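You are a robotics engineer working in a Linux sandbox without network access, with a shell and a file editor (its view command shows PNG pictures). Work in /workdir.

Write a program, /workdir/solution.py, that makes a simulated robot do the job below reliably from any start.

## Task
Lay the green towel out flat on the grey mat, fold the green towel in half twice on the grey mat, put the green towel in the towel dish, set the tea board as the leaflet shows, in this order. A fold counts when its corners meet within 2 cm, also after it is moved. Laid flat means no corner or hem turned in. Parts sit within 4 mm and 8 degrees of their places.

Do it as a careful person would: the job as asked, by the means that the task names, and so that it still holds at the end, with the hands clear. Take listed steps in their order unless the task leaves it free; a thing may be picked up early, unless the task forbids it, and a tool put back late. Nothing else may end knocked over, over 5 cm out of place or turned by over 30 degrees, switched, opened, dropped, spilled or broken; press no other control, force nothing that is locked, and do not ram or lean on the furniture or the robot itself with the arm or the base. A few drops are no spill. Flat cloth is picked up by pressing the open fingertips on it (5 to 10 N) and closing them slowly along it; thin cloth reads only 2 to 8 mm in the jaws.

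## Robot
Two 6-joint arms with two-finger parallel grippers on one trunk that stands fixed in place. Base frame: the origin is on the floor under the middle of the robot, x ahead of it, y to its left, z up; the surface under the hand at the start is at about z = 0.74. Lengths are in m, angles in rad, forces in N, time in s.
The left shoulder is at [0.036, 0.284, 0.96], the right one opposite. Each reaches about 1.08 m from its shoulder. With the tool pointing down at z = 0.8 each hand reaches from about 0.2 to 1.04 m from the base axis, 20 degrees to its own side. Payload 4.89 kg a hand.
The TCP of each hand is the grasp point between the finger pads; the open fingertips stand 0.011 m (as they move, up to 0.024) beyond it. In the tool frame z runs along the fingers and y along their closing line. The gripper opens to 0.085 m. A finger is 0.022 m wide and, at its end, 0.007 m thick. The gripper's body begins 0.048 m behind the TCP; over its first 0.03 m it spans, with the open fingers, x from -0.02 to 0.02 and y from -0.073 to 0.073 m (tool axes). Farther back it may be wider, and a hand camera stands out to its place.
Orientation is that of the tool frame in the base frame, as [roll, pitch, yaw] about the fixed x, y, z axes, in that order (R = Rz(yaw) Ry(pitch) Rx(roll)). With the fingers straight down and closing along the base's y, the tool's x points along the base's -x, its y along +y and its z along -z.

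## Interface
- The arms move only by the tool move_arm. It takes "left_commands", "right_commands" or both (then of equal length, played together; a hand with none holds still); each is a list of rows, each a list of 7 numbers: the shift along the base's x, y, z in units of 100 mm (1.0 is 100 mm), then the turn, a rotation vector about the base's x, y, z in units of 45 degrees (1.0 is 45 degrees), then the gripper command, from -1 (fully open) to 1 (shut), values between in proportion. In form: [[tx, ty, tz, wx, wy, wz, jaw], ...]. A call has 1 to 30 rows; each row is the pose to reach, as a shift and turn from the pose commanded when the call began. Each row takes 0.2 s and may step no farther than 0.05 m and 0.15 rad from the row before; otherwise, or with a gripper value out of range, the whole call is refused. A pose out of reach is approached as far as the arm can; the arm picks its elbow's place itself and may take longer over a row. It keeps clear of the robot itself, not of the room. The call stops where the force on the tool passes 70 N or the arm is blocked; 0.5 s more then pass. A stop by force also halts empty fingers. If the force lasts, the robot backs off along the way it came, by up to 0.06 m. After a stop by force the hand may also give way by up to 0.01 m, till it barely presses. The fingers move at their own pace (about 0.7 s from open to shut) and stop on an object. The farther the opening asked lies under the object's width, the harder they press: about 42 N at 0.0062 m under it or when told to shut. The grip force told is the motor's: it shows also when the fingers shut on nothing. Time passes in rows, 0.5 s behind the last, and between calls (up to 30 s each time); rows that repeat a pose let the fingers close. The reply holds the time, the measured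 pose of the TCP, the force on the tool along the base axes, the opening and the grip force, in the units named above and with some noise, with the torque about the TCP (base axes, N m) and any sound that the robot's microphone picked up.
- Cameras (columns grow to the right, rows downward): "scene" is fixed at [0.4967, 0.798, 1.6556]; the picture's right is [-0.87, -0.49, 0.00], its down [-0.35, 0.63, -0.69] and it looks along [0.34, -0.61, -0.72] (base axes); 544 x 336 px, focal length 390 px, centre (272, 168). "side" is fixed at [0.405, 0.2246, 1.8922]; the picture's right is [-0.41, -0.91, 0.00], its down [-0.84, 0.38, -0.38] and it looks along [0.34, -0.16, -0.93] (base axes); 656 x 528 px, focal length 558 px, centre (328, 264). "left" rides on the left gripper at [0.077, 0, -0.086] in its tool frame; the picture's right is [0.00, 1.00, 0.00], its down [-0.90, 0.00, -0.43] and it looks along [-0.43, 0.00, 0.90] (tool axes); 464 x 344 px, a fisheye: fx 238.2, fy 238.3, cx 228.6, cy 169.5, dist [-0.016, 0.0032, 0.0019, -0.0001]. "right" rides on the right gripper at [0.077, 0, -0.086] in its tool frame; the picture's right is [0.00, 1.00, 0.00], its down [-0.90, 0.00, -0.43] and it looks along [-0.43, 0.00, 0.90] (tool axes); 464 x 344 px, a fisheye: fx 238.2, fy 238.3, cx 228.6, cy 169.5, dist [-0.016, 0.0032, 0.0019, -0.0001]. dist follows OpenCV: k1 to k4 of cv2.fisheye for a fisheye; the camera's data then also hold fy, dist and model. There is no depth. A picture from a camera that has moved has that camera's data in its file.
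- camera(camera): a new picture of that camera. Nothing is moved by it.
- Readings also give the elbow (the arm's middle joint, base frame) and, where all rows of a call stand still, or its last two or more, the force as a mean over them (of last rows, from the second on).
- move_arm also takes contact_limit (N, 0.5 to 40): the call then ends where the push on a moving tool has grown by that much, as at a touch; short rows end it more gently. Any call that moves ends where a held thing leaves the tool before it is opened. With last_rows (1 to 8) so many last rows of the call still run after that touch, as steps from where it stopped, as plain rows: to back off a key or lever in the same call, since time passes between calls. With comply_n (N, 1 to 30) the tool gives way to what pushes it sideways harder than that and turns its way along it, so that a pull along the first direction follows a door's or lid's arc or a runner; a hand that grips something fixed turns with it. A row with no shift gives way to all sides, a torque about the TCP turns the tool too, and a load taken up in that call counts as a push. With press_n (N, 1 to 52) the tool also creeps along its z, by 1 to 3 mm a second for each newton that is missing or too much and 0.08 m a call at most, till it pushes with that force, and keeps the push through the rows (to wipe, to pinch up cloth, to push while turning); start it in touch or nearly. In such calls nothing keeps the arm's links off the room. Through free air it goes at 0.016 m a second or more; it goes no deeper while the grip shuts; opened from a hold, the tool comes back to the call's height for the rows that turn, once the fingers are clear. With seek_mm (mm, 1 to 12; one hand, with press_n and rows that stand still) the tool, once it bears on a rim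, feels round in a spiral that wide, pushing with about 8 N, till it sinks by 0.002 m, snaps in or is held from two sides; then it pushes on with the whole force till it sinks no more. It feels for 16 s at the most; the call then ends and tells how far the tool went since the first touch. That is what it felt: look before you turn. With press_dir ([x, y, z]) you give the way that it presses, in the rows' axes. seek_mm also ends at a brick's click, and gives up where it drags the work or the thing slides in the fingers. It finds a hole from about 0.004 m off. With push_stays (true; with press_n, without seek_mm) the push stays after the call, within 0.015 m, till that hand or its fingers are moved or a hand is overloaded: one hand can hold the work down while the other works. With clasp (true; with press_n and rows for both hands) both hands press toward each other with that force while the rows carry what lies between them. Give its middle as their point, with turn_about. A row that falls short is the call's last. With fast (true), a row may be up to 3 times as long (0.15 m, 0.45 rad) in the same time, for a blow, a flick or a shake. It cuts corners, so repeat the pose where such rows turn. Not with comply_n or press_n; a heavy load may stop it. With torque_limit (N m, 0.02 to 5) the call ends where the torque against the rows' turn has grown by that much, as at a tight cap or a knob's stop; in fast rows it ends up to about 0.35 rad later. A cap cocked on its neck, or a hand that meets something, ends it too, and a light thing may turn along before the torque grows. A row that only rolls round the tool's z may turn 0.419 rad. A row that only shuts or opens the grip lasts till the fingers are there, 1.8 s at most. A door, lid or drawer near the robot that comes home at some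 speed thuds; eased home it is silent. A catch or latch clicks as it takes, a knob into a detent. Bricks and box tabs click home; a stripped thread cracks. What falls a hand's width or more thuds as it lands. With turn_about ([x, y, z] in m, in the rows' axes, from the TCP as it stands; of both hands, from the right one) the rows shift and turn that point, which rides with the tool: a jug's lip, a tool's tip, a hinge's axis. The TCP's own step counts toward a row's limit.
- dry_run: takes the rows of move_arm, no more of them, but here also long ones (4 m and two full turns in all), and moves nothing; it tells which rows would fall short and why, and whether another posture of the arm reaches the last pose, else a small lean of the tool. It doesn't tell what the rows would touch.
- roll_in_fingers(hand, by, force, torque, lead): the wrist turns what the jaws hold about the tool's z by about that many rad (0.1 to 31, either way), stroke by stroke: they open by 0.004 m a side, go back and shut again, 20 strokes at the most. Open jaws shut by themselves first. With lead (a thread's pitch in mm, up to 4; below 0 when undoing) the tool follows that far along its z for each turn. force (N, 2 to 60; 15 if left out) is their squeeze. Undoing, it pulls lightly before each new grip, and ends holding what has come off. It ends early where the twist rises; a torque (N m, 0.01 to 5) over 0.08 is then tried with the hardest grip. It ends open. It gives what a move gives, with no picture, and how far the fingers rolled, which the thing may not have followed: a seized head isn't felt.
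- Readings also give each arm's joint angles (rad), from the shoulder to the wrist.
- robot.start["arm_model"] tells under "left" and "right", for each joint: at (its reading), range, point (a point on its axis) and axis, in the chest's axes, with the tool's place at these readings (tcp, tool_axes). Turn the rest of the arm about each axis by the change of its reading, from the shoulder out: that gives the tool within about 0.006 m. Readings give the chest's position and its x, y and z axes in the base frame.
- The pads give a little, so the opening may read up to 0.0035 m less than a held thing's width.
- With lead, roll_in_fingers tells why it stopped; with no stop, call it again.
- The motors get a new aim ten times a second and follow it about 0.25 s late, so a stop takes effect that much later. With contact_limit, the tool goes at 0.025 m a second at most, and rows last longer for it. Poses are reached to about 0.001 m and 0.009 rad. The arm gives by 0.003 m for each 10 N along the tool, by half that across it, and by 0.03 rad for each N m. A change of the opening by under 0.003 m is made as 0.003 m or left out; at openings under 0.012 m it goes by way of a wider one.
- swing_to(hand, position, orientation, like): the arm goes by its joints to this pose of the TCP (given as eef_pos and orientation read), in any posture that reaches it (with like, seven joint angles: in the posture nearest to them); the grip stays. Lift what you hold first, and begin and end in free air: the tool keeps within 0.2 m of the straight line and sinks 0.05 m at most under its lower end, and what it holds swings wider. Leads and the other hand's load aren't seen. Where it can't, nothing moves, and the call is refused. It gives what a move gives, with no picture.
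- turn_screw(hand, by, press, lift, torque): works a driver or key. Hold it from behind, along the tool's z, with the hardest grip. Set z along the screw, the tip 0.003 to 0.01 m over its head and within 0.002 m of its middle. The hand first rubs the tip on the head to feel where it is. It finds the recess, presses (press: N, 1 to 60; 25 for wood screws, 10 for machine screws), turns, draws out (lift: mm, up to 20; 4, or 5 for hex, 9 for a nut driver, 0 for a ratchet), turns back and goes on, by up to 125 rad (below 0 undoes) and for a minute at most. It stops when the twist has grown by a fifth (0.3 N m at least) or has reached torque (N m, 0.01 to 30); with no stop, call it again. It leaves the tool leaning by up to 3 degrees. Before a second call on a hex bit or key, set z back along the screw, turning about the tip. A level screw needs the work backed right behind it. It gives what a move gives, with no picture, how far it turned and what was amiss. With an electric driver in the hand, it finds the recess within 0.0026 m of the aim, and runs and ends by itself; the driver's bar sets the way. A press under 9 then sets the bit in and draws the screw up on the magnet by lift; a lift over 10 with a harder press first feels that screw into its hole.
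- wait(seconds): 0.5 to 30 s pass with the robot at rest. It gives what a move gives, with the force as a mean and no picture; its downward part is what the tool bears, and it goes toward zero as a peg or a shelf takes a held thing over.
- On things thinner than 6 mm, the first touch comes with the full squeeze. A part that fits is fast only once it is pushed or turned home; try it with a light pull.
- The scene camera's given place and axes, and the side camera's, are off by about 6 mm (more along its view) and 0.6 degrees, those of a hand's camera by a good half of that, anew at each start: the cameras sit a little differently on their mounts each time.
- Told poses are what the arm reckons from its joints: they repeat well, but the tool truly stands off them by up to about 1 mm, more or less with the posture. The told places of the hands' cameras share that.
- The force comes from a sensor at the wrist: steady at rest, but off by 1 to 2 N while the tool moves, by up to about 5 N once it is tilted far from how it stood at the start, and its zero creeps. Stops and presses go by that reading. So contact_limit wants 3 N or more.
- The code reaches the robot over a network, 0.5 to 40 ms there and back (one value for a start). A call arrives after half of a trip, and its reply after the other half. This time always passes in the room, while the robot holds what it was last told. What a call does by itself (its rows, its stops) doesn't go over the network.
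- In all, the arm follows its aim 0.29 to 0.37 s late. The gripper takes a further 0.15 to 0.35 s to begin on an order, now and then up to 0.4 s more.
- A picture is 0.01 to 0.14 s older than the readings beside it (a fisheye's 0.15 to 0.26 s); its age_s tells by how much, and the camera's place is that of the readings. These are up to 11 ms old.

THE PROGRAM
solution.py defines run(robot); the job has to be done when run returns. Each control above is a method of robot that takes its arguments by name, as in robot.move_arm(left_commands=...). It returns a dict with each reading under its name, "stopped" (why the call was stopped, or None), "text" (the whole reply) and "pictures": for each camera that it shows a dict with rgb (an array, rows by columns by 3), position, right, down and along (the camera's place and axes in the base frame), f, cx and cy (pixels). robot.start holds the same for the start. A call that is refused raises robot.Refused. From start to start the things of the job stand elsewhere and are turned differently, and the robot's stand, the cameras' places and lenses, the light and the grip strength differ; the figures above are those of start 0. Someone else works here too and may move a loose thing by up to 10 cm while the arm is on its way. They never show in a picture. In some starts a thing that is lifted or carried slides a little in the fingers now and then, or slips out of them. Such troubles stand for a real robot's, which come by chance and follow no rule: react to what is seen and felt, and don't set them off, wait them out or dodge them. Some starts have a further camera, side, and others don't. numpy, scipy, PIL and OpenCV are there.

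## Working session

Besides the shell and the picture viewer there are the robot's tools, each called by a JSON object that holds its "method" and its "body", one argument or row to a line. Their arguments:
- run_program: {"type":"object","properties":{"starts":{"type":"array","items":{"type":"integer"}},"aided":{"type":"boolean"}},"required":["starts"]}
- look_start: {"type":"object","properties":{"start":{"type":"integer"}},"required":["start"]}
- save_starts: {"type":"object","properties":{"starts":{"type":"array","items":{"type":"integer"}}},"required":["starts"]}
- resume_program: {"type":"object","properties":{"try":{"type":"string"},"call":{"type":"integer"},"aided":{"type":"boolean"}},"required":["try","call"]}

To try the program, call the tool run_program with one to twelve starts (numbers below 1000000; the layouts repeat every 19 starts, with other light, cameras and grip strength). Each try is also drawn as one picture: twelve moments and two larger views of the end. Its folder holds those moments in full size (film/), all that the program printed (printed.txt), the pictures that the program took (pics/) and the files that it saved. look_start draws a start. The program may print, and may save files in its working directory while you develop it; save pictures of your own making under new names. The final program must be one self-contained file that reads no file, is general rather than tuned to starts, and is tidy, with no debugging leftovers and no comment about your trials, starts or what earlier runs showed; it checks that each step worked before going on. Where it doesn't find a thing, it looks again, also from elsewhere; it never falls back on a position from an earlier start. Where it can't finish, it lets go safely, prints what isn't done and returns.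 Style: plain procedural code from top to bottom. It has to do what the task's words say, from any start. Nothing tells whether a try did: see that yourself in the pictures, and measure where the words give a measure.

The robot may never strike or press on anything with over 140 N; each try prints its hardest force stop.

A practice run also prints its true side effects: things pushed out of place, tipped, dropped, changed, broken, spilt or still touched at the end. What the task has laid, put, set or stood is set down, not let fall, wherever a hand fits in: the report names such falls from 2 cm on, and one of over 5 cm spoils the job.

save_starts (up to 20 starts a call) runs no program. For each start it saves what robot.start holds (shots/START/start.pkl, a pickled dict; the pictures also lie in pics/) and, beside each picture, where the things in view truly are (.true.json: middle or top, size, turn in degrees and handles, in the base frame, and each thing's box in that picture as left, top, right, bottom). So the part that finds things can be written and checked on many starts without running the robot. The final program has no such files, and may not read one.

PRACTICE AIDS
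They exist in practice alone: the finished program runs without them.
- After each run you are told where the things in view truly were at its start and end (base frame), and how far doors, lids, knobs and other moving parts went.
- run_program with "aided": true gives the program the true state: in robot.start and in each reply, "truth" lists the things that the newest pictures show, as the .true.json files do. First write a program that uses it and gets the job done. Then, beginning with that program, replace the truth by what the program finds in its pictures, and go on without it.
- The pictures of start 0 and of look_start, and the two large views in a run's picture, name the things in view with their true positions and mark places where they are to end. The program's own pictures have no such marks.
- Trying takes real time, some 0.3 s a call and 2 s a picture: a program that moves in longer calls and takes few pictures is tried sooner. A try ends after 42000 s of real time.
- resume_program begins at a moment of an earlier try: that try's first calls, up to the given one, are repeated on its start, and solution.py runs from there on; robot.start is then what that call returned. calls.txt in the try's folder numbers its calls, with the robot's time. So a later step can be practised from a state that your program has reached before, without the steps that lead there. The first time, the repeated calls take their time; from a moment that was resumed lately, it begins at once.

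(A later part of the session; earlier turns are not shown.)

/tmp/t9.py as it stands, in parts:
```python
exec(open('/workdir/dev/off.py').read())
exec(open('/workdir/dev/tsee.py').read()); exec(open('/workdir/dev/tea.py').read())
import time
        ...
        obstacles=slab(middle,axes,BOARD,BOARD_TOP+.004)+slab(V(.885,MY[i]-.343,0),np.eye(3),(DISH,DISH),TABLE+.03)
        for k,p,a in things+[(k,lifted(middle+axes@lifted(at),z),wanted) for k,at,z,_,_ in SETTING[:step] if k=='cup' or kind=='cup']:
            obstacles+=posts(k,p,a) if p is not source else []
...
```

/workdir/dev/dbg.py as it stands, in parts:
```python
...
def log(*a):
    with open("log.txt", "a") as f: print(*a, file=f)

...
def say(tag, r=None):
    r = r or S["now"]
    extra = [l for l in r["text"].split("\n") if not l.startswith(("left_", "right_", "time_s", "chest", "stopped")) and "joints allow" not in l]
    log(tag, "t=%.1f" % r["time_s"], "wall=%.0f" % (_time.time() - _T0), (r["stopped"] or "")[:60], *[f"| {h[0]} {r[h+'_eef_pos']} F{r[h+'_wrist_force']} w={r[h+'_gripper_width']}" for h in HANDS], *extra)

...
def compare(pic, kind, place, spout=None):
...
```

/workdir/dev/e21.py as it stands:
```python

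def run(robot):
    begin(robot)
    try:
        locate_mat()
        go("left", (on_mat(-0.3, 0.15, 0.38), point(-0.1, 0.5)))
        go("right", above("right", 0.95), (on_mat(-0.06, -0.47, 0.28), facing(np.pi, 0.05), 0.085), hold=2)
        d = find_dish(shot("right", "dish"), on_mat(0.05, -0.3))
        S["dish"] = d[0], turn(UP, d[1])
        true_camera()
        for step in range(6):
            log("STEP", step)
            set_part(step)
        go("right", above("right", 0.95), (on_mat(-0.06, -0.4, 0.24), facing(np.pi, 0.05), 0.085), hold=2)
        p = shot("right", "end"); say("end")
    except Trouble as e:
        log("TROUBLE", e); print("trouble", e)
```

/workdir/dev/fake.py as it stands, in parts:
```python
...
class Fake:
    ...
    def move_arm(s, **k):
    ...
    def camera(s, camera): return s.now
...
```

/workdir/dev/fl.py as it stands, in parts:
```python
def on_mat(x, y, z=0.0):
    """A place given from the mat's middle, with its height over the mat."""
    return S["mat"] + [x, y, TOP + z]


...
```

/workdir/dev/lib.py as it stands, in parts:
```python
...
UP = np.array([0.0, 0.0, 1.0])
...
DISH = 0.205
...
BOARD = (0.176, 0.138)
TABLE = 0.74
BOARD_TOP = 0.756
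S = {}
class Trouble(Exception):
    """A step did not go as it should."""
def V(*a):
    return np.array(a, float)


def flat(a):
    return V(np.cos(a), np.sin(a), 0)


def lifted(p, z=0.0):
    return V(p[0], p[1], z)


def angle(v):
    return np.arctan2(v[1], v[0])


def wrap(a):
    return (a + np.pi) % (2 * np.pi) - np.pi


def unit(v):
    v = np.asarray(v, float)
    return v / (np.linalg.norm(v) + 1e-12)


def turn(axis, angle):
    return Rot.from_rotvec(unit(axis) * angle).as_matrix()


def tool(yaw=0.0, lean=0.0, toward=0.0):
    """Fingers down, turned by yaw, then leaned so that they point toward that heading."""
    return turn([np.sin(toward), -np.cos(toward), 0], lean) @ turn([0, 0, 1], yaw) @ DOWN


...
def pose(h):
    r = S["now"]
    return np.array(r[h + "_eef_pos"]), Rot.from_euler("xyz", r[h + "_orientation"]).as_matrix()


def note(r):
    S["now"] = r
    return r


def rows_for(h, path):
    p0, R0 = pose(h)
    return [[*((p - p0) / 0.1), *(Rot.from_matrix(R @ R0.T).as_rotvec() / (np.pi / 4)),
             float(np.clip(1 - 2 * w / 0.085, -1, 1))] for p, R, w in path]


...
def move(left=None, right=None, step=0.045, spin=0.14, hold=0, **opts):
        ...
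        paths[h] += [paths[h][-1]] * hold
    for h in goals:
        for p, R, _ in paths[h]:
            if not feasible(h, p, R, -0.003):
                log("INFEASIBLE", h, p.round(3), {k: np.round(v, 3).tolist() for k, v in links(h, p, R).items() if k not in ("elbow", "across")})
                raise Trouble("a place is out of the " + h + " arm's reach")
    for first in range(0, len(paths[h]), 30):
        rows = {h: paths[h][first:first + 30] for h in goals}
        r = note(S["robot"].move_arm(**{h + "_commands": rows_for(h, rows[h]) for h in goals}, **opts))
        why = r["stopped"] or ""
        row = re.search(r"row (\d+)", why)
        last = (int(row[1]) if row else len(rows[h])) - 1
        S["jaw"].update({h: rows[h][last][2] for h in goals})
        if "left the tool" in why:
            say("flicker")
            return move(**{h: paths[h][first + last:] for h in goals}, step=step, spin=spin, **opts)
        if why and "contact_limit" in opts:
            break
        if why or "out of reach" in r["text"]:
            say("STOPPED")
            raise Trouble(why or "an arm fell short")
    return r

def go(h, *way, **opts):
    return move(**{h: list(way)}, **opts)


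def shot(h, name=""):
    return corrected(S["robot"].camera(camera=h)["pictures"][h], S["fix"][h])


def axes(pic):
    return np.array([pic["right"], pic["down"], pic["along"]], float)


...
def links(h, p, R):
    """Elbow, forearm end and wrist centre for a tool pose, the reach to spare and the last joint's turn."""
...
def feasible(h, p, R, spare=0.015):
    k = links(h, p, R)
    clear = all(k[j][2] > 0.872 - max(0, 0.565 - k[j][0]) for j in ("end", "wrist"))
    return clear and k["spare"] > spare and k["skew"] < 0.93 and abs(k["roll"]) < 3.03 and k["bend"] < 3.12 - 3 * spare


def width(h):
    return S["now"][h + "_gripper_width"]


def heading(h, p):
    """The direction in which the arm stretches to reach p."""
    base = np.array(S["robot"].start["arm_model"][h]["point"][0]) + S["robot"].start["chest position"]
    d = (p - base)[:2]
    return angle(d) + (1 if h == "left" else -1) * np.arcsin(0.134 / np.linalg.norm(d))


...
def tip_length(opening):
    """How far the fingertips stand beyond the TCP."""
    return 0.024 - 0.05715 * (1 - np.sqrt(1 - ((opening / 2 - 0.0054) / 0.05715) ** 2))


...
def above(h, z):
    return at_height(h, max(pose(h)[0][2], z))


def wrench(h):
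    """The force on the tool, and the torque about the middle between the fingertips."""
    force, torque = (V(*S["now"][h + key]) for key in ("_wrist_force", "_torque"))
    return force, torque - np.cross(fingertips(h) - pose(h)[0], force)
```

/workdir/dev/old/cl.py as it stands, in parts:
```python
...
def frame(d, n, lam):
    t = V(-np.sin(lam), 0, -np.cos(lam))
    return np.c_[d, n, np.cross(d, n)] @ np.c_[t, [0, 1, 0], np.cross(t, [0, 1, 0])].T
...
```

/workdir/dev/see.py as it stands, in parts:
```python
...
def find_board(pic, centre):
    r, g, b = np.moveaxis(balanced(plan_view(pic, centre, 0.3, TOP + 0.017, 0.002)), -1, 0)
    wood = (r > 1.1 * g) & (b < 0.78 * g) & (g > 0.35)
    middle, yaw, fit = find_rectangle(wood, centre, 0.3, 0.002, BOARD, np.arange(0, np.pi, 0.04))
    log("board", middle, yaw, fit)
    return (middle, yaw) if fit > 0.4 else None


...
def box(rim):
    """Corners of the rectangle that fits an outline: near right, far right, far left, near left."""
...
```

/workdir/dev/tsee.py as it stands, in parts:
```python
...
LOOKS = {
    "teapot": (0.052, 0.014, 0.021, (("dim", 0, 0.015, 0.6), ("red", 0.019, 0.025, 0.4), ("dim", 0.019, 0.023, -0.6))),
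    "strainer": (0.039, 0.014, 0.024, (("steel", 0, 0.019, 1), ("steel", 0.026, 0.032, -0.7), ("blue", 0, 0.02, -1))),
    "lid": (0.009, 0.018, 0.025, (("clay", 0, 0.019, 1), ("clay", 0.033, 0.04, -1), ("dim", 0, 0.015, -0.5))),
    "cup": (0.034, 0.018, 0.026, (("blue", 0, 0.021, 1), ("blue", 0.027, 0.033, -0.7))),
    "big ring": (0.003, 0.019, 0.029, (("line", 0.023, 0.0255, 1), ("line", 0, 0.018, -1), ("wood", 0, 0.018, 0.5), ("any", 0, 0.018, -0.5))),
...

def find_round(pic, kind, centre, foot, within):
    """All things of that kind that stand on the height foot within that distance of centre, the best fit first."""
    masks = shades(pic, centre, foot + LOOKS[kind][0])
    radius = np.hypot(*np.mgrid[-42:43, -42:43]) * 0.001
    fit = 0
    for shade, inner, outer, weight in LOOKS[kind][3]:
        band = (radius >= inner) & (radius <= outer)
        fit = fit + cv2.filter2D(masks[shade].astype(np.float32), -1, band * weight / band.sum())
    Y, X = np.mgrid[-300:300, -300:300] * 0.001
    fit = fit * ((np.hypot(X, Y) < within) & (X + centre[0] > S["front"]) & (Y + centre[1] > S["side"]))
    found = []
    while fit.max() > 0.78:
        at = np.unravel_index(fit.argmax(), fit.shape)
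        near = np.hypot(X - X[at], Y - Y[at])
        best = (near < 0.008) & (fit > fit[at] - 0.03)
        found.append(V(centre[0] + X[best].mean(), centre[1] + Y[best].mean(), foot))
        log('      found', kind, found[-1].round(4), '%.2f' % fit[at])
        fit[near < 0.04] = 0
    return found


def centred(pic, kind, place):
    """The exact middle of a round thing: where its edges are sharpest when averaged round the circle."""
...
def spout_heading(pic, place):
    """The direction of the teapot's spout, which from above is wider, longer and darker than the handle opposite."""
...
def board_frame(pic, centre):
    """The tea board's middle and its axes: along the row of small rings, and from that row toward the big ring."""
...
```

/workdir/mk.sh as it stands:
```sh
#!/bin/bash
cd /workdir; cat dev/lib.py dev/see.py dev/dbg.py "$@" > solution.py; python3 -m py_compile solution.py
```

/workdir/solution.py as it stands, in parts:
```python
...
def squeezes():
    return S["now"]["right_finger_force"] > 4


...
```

View /workdir/v/a.png

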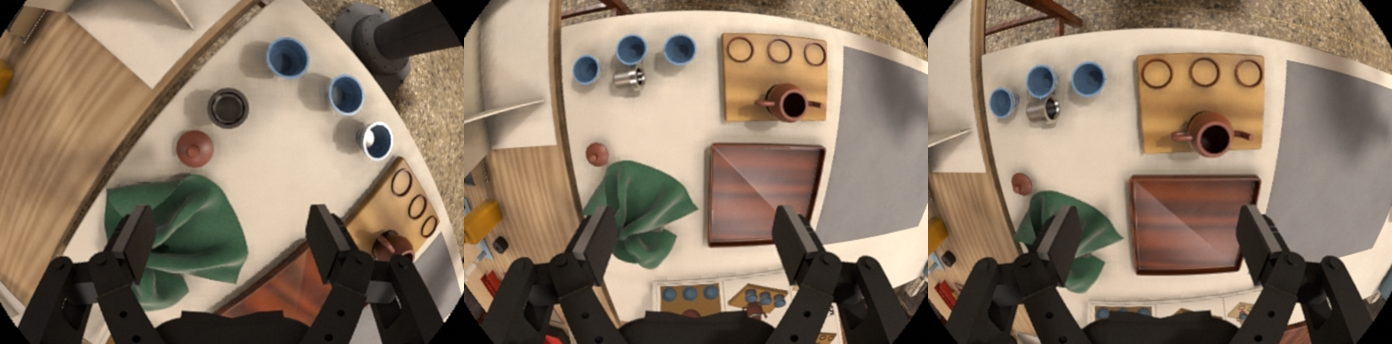

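```bash
cd /workdir && python3 - <<'E'
l=open('dev/lib.py').read()
l=l.replace('''        r = note(S["robot"].move_arm(**{h + "_commands": rows_for(h, rows[h]) for h in goals}, **opts))
''','''        gripped = [h for h in goals if squeezes(h) and 0 < S["jaw"][h] == rows[h][-1][2]]
        r = note(S["robot"].move_arm(**{h + "_commands": rows_for(h, rows[h]) for h in goals}, **opts))
''').replace('''        if "left the tool" in why:
''','''        if not all(map(squeezes, gripped)):
            say("LOST")
            raise Trouble("a thing slipped out of the fingers")
        if "left the tool" in why:
''').replace('''def heading(h, p):''','''def squeezes(h):
    return S["now"][h + "_finger_force"] > 4


def heading(h, p):''')
open('dev/lib.py','w').write(l)
s=open('dev/tsee.py').read()
s=s.replace('def find_round(pic, kind, centre, foot, within):','def find_round(pic, kind, centre, foot, within, least=0.78):').replace('while fit.max() > 0.78:','while fit.max() > least:')
open('dev/tsee.py','w').write(s)
E
cat > dev/tea.py <<'E'


# Each tea thing: its width and height where it is gripped, how far the fingertips reach under that, its radius and its height.
GRIPS = {"teapot": (0.058, 0.027, 0.016, 0.03, 0.052), "strainer": (0.041, 0.034, 0.013, 0.021, 0.039),
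         "lid": (0.013, 0.025, 0.0085, 0.022, 0.032), "cup": (0.046, 0.032, 0.02, 0.023, 0.034)}
# The leaflet's steps: the thing, its place on the board, the height of its foot there, what it sits on and the foot of that.
SETTING = (("teapot", (0, 0.0355), BOARD_TOP, "big ring", BOARD_TOP), ("strainer", (0, 0.0355), 0.7785, "teapot", BOARD_TOP),
           ("lid", (0, 0.0355), 0.81, "strainer", 0.7785), ("cup", (0, -0.041), BOARD_TOP, "small ring", BOARD_TOP),
           ("cup", (0.061, -0.041), BOARD_TOP, "small ring", BOARD_TOP), ("cup", (-0.061, -0.041), BOARD_TOP, "small ring", BOARD_TOP))


def facing(yaw, lean):
    """The tool's axes with the camera on the side of yaw and the fingers leaned that way."""
    return tool(yaw + np.pi, lean, yaw)


def gripping(kind, place, yaw, lean):
    span, height, depth = GRIPS[kind][:3]
    R = facing(yaw, lean)
    return place + height * UP + R[:, 2] * ((depth - 0.007 * np.sin(lean)) / np.cos(lean) - tip_length(span)), R


def looking(kind, place, yaw):
    """The waypoint that brings the camera straight over a thing."""
    R = facing(yaw, 0.2)
    return place + (LOOKS[kind][0] + 0.235) * UP - R @ [0.077, 0, -0.086], R


def within_reach(p, R):
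    """The right arm gets there, and its forearm stays over this table wherever it is low."""
    end = links("right", p, R)["end"]
    return feasible("right", p, R, 0.008) and (end[1] > S["side"] - 0.005 or end[2] > 1.07)


def posts(kind, place, spout=0.0):
    """Upright cylinders (x, y, top, radius) that enclose a tea thing."""
    radius, top = GRIPS[kind][3:]
    arms = [place + k * flat(spout) for k in (-0.048, -0.038, 0.038, 0.048)] if kind == "teapot" else []
    return [(*place[:2], place[2] + top, radius)] + [(*p[:2], place[2] + top, 0.007) for p in arms]


def slab(middle, R, size, top):
    """Upright cylinders that fill a flat box."""
    return [(*(middle + R @ [u, v, 0])[:2], top, 0.012) for u in np.linspace(-1, 1, 11) * (size[0] / 2 - 0.01)
            for v in np.linspace(-1, 1, 11) * (size[1] / 2 - 0.01)]


def hand_points(p, R, opening):
    """Points on the outside of the fingers, the gripper's body and the camera."""
    tip, half = tip_length(opening), opening / 2
    finger = ((half, tip), (half + 0.008, tip), (half + 0.009, tip - 0.02), (half + 0.016, tip - 0.035), (half + 0.031, tip - 0.055), (0.07, -0.08))
    body = ((-0.02, -0.048), (-0.04, -0.08), (-0.04, -0.12), (0.05, -0.065), (0.075, -0.06), (0.1, -0.07))
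    points = [(x, side * y, z) for x in (-0.012, 0, 0.012) for side in (-1, 1) for y, z in finger]
    return p + np.array(points + [(x, y, z) for y in (-0.025, 0, 0.025) for x, z in body]) @ R.T


def gaps(points, obstacles):
    """How far each point is beside each obstacle, and how far over it."""
    obstacles = np.array(obstacles)
    return np.linalg.norm(points[:, None, :2] - obstacles[:, :2], axis=-1) - obstacles[:, 3], points[:, None, 2] - obstacles[:, 2]


def carrying(kind, source, goal, yaws, lean, obstacles):
    """Waypoints that take the held thing, upright, clear over whatever is in its way."""
    count = 3 + int(max(np.linalg.norm(goal - source) / 0.02, abs(yaws[1] - yaws[0]) / 0.13))
    ring = (0.055 if kind == "teapot" else 0.023) * np.array([k * flat(a) for a in np.arange(0, 6.2, 0.4) for k in (0.5, 1)])
    way, rises = [], []
    for place, yaw in zip(np.linspace(lifted(source, TABLE), lifted(goal, TABLE), count), np.linspace(*yaws, count)):
        way.append(gripping(kind, place, yaw, lean))
        beside, higher = gaps(np.r_[hand_points(*way[-1], GRIPS[kind][0]), place + ring], obstacles)
        rises.append(0.012 - higher[beside < 0.01].min(initial=0))
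    return [(p + rise * UP, R) for (p, R), rise in zip(way, ndimage.maximum_filter1d(rises, 3))]


def choose_grip(kind, source, base, seat, goal, obstacles, stack, spouts):
    """The hand's yaw at the source and at the goal, and its lean, that leave the most room."""
    def room(place, shown, at, yaw, lean):
        p, R = gripping(kind, place, yaw, lean)
        free = 0.2 < yaw - heading("right", place) < 2 * np.pi - 0.2
        if not (free and within_reach(p, R) and within_reach(*looking(shown, at, yaw))):
            return -1.0
        return min(0.012, np.maximum(*gaps(hand_points(p, R, GRIPS[kind][0] + 0.012), obstacles)).min())

    options, yaws = [], np.arange(0, 7.1, 0.13)
    for lean in (0.0, 0.1, 0.2, 0.3, 0.4, 0.5, 0.6):
        ends = {yaw: room(goal, seat, base, yaw, lean) for yaw in yaws} if not spouts else None
        for yaw in yaws:
            first, skew = room(source, kind, source, yaw, lean), abs(np.sin(yaw - spouts[0])) if spouts else 0.0
            if first < 0.001 or skew > 0.65:
                continue
            if spouts:
                ends = {end: room(goal, seat, base, end, lean) for end in yaw + wrap(spouts[1] - spouts[0]) + V(-2, 0, 2) * np.pi}
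            options += [(min(first, last) + 0.2 * (first + last) - 0.012 * lean - 0.003 * skew - 0.0005 * abs(end - yaw), yaw, end, lean)
                        for end, last in ends.items() if last > 0.001]
    for score, yaw, end, lean in sorted(options, reverse=True)[:300]:
        way = carrying(kind, source, goal, (yaw, end), lean, obstacles + stack)
        if all(within_reach(*w) for w in way + [(way[-1][0] + 0.05 * UP, way[-1][1])]):
            log("   grip", kind, "yaw %.2f -> %.2f lean %.1f room %.4f %.4f" % (yaw, end, lean, room(source, kind, source, yaw, lean), room(goal, seat, base, end, lean)))
            return yaw, end, lean
    raise Trouble("the hand has no room to grip the " + kind)


def look_for(kind, place, yaw):
    """Looks closely at a thing that should be at that place. Gives its exact middle and the picture."""
    go("right", above("right", 0.89), looking(kind, place, yaw), hold=2)
    pic = shot("right", "close_" + kind.replace(" ", "_"))
    found = find_round(pic, kind, place, place[2], 0.012)
    if not found:
        raise Trouble("the " + kind + " is not where it should be")
    seen = centred(pic, kind, found[0])
    compare(pic, kind, seen, spout_heading(pic, seen) if kind == "teapot" else None)
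    return seen, pic


def survey_tea(done):
    """Looks over the tea things, from further places if any is missing. Gives the board and the things that are not yet set."""
    board, things = None, {}
    taken = {k: [at for name, at, *_ in done if name == k] for k in GRIPS}
    loose = {k: sum(name == k for name, *_ in SETTING) - len(taken[k]) for k in GRIPS}
    for x, y, z in ((-0.06, -0.47, 0.28), (-0.1, -0.4, 0.24), (-0.02, -0.55, 0.3), (-0.08, -0.3, 0.3)):
        go("right", above("right", 0.92), (on_mat(x, y, z), facing(np.pi, 0.05), 0.085), hold=2)
        pic = shot("right", "tea")
        board = board or board_frame(pic, on_mat(-0.1, -0.3))
        if board is None:
            continue
        for k in GRIPS:
            for foot in (TABLE, BOARD_TOP):
                for p in find_round(pic, k, on_mat(-0.06, -0.42), foot, 0.3) if len(things.setdefault(k, [])) < loose[k] else []:
                    at = ((p - board[0]) @ board[1])[:2]
                    new = all(np.linalg.norm(p - q) > 0.03 for q, _ in things[k]) and all(np.linalg.norm(at - t) > 0.02 for t in taken[k])
                    if new and (abs(at) < V(*BOARD) / 2).all() == (foot > TABLE) and len(things[k]) < loose[k]:
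                        things[k].append((p, spout_heading(pic, centred(pic, k, p)) if k == "teapot" else 0.0))
        if all(len(things[k]) == loose[k] for k in GRIPS):
            return board, things
    raise Trouble("the " + (next(k for k in GRIPS if len(things[k]) < loose[k]) if board else "tea board") + " was not found")


def true_camera():
    """Two opposite looks at the teapot show by how much the right camera's place is still off."""
    place = survey_tea([])[1]["teapot"][0][0]
    yaws = [a for a in np.arange(0.8, 3.0, 0.2) if all(within_reach(*looking("teapot", place, a + k)) for k in (0, np.pi))]
    if yaws:
        (first, pic), (second, _) = (look_for("teapot", place, min(yaws, key=lambda a: abs(a - 1.8)) + k) for k in (0, np.pi))
        S["fix"]["right"][:3] += axes(pic) @ (second - first) / 2


def take_part(kind, place, yaw, lean):
    """Grips a tea thing, after a last look that it still stands there."""
    p, R = gripping(kind, place, yaw, lean)
    span, height, depth, _, top = GRIPS[kind]
    go("right", (lifted(p, pose("right")[0][2]), R, 0.085), (p + (top - height + depth + 0.02) * UP,), hold=2)
    if not find_round(shot("right", "hover_" + kind), kind, place, place[2], 0.005, 0.5):
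        raise Trouble("the " + kind + " has been moved")
    go("right", (None, None, max(0.03, span + 0.012)))
    if go("right", (p,), step=0.005, hold=2, contact_limit=5)["stopped"]:
        raise Trouble("the fingers met something beside the " + kind)
    go("right", (p, R, span - 0.007), hold=4); say("gripped")
    if not squeezes("right"):
        raise Trouble("the fingers missed the " + kind)


def lower_part(p, R, under):
    """Lowers the held thing till it bears, to that far under p at most. Gives how far over p the hand is then, and the push on it."""
    go("right", (lifted(p, pose("right")[0][2]), R), hold=3)
    free = wrench("right")
    for _ in range(4):
        stopped = go("right", (p - under * UP,), step=0.0015, contact_limit=3.5)["stopped"]
        go("right", (None,), hold=2)
        force, torque = (now - before for now, before in zip(wrench("right"), free))
        high = pose("right")[0][2] - p[2]
        log("   lowered high %.4f" % high, "force", force.round(1), "torque", torque.round(3), "w", width("right"), S["now"]["right_finger_force"])
        if not stopped or force[2] > 1.5 or high < 0.0025:
            break
    return high, torque


def let_go():
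    """The fingers open a little and rise off the thing."""
    go("right", (None, None, min(0.085, width("right") + 0.012)), hold=4)
    go("right", above("right", pose("right")[0][2] + 0.045), step=0.015)


def set_part(step):
    """Does one step of the leaflet, and checks that the thing then sits in its place."""
    kind, spot, foot, seat, seat_foot = SETTING[step]
    (middle, frame), things = survey_tea(SETTING[:step])
    source, spout = things[kind].pop(np.argmax([p[1] for p, _ in things[kind]]))
    base, wanted = lifted(middle + frame @ lifted(spot), seat_foot), angle(-frame[:, 0])
    obstacles = slab(middle, frame, BOARD, BOARD_TOP + 0.005) + slab(*S["dish"], (DISH, DISH), TABLE + 0.03)
    obstacles += [post for k in things for p, a in things[k] for post in posts(k, p, a)]
    stack = [post for k, at, z, _, _ in SETTING[:step] for post in posts(k, lifted(middle + frame @ lifted(at), z), wanted)]
    yaw, end, lean = choose_grip(kind, source, base, seat, lifted(base, foot), obstacles + (stack if kind == "cup" else []), stack,
                                 (spout, wanted) if kind == "teapot" else None)
    goal = lifted(look_for(seat, base, end)[0], foot)
    source, pic = look_for(kind, source, yaw)
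    turned = wrap(spout_heading(pic, source) - spout) if kind == "teapot" else 0.0
    if abs(turned) > 0.15:
        raise Trouble("the teapot has been turned")
    way = carrying(kind, source, goal, (yaw, end - turned), lean, obstacles + stack)
    take_part(kind, source, yaw, lean)
    go("right", *way, step=0.025, hold=1); say("carried")
    board = find_board(shot("right", "over_" + kind), middle)
    log("   board moved", None if board is None else ((board[0] - middle) * 1000).round())
    # The fingertips reach under the strainer's collar, so it sinks the last bit into the teapot by itself.
    short = 0.0095 * (kind == "strainer")
    p, R = gripping(kind, goal + short * UP + turn(UP, end) @ S["nudge"], end - turned, lean)
    high, torque = lower_part(p, R, 0.008 * (not short)) if board and np.linalg.norm(board[0] - middle) < 0.015 else (1.0, np.zeros(3))
    if abs(high) > 0.003:
        S["nudge"] = S["nudge"] - 0.0012 * turn(UP, -end) @ unit(np.cross(UP, torque))
        go("right", (lifted(pose("right")[0], way[-1][0][2]),), *way[::-1], step=0.025)
        lower_part(*gripping(kind, source, yaw, lean), 0.008)
        raise Trouble("the " + kind + " did not go into its place")
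    let_go()
    sits, pic = look_for(kind, goal, end)
    turned = wrap(spout_heading(pic, sits) - wanted) if step < 3 else 0.0
    log("   SITS", kind, ((sits - goal)[:2] * 1000).round(1), "turned %.1f" % np.degrees(turned))
    if np.linalg.norm(sits - goal) > (0.0027 if foot == BOARD_TOP else 0.005) or kind == "teapot" and abs(turned) > 0.08:
        raise Trouble("the " + kind + " does not sit in its place")


def persist(job, tries, *args):
    """Does a job, and does it over after letting go if it goes wrong."""
    for attempt in range(tries):
        try:
            return job(*args)
        except Trouble as trouble:
            log("   AGAIN", trouble)
            let_go()
            if attempt == tries - 1:
                raise


def set_board():
    persist(true_camera, 3)
    for step in range(len(SETTING)):
        log("STEP", step)
        S["nudge"] = np.zeros(3)
        persist(set_part, 7, step)
E
python3 - <<'E'
e=open('/workdir/dev/e21.py').read()
a=e.index("        true_camera()"); b=e.index('        go("right", above("right", 0.95), (on_mat(-0.06, -0.4, 0.24)')
e=e[:a]+"        set_board()\n"+e[b:]
open('/workdir/dev/e21.py','w').write(e)
t=open('/tmp/t9.py').read()
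a=t.index("        for k,p,a in things+"); b=t.index("        except Trouble")
t=t[:a]+'''        obstacles+=[q for k,p,a in things if p is not source for q in posts(k,p,a)]
        stack=[q for k,at,z,_,_ in SETTING[:step] for q in posts(k,lifted(middle+axes@lifted(at),z),wanted)]
        try:
            y,e,l=choose_grip(kind,source,base,seat,lifted(base,foot),obstacles+(stack if kind=='cup' else []),stack,(spout,wanted) if kind=='teapot' else None)
            w=carrying(kind,source,lifted(base,foot),(y,e),l,obstacles+stack); z0=gripping(kind,source,y,l)[0][2]
            out[-1]+=' h%d/%d'%(np.mean([p[2]-z0 for p,_ in w])*1000,max(p[2]-z0 for p,_ in w)*1000)
'''+t[b:]
open('/tmp/t9.py','w').write(t)
E
./mk.sh dev/tsee.py dev/fl.py dev/tea.py dev/e21.py; python3 /tmp/t9.py | sed -E 's/ \.0120//g; s/lean //g; s/ -> />/g; s/teapot/P/; s/strainer/S/; s/cup //g'
```

```text
0 1.8s P 4.68>1.64 .0 .0102 h38/46 | S 5.20>5.20 0.6 h49/80 | lid 5.07>5.07 0.4 h46/89 | 4.03>4.03 .0 .0103 h41/47 | 4.42>4.42 0.1 .0098 h46/80 | 4.16>4.16 0.5 .0076 h19/32
1 1.7s P 1.56>4.74 .0 .0102 h39/46 | S 4.81>4.81 0.4 h51/80 | lid 5.07>5.07 0.4 h34/89 | 6.37>6.37 .0 .0103 h27/32 | 5.46>5.46 0.2 .0093 h38/80 | 4.55>4.55 0.5 .0076 h17/32
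2 1.7s P 1.43>1.34 .0 .0102 h40/46 | S 4.81>4.81 0.4 h38/80 | lid 4.81>4.81 0.4 h39/89 | 5.33>5.33 .0 .0103 h37/47 | 3.90>3.90 0.2 .0093 h21/32 | 4.68>4.68 0.5 .0076 h40/73
3 1.7s P 4.55>4.83 .0 .0102 h36/46 | S 5.07>5.07 0.5 h36/80 | lid 5.07>5.07 0.5 h37/89 | 4.03>4.03 .0 .0103 h32/32 | 4.16>4.16 0.1 .0098 h22/32 | 4.29>4.29 0.5 .0076 h39/62
4 1.6s P 4.68>3.11 .0 .0102 h40/46 | S 5.20>5.20 0.5 h40/80 | lid 5.07>5.07 0.5 h36/89 | 2.34>2.34 .0 .0103 h81/114 | 5.59>5.72 0.2 .0093 h40/98 | 4.94>5.72 0.6 .0071 h45/114
5 1.7s P 4.81>1.74 .0 .0117 .0102 h40/46 | S 4.94>4.94 0.6 h43/80 | lid 5.07>5.07 0.3 h42/89 | 4.03>4.03 .0 .0103 h30/32 | 4.42>4.42 0.1 .0098 h22/32 | 5.07>5.07 0.5 .0076 h39/62
6 1.7s P 5.85>4.45 .0 .0102 h32/42 | S 5.20>5.20 0.5 h35/80 | lid 4.81>4.81 0.3 h36/89 | 5.20>5.20 .0 .0103 h43/68 | 4.16>4.16 0.3 .0087 h19/32 | 4.68>4.68 0.5 .0076 h43/104
7 1.6s P 1.95>1.46 .0 .0102 h35/46 | S 5.33>5.33 0.6 .0083 h42/80 | lid 4.94>5.20 0.5 h37/89 | 5.33>5.33 .0 .0103 h46/68 | 3.90>3.90 0.3 .0087 h19/32 | 4.42>0.91 0.6 .0071 h37/75
8 1.9s P 4.55>1.67 .0 .0102 h39/46 | S 4.03>4.03 0.5 .0119 h50/80 | lid 5.33>5.33 0.4 h36/89 | 6.11>6.11 .0 .0103 h41/80 | 4.16>4.16 0.1 .0098 h60/114 | 4.16>4.16 0.5 .0076 h17/32
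9 1.6s P 4.81>4.95 .0 .0102 .0102 h37/51 | S 5.98>5.98 0.1 h48/80 | lid 4.94>4.94 0.4 h43/89 | 4.03>4.03 .0 .0103 h32/32 | 4.68>4.68 0.2 .0093 h21/32 | !!!!the hand has no room to grip the cup
10 1.7s P 4.81>4.64 .0 .0102 h39/46 | S 4.94>4.94 0.5 .0108 h38/80 | lid 4.94>4.94 0.4 h40/89 | 5.46>5.46 .0 .0103 h36/47 | 4.29>4.29 0.2 .0093 h21/32 | 4.16>4.16 0.5 .0076 h41/73
11 1.7s P 1.56>4.67 .0 .0102 h30/32 | S 5.20>5.20 0.4 h40/80 | lid 5.20>5.20 0.5 h39/89 | 3.90>3.90 .0 .0103 h32/32 | 4.03>4.03 0.1 .0098 h22/32 | 4.55>4.55 0.4 .0082 h40/62
12 1.5s P 1.43>1.48 .0 .0102 h35/42 | S 4.81>4.94 0.5 h38/80 | lid 5.07>5.07 0.6 h39/89 | 5.33>5.46 .0 .0103 h38/47 | 4.16>4.16 0.2 .0093 h22/32 | 5.07>5.07 0.6 .0071 h39/62
13 1.7s P 1.56>1.54 .0 .0102 h36/46 | S 4.55>4.55 0.5 .0103 h38/80 | lid 5.07>5.07 0.5 h37/89 | 5.46>5.46 .0 .0103 h32/47 | 4.42>4.42 0.2 .0093 h20/32 | 4.81>4.81 0.6 .0071 h37/62
14 1.7s P 1.43>1.55 .0 .0102 h37/42 | S 5.20>5.20 0.4 h40/80 | lid 4.94>4.94 0.5 h37/89 | 5.46>5.46 .0 .0103 h30/32 | 4.03>4.03 0.2 .0093 h21/32 | 4.55>4.55 0.4 .0082 h39/62
15 1.7s P 4.81>4.79 .0 .0102 h39/46 | S 4.16>4.55 0.5 .0059 h36/80 | lid 4.94>4.94 0.4 h39/89 | 4.03>4.03 .0 .0103 h30/32 | 4.03>4.03 0.2 .0093 h22/32 | 4.16>4.16 0.5 .0076 h39/62
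16 1.8s P 4.68>4.70 .0 .0102 h43/46 | S 4.81>4.81 0.4 h35/80 | lid 5.20>5.20 0.5 h40/89 | 5.46>5.46 .0 .0103 h34/47 | 4.03>4.03 0.1 .0098 h21/32 | 4.55>4.55 0.5 .0076 h36/62
17 1.7s P 4.81>1.83 .0 .0102 h39/46 | S 4.81>4.81 0.5 h52/80 | lid 5.20>5.20 0.4 h39/89 | 6.37>6.37 .0 .0103 h62/80 | 5.20>5.20 0.3 .0087 h59/114 | 4.55>2.34 0.6 .0071 h19/39
18 1.7s P 1.56>1.70 .0 .0102 h32/42 | S 4.29>4.68 0.6 .0090 h35/80 | lid 4.81>4.81 0.4 h39/89 | 5.59>5.59 .0 .0103 h30/32 | 4.42>4.42 0.1 .0098 h22/32 | 5.07>5.07 0.5 .0076 h39/62
```

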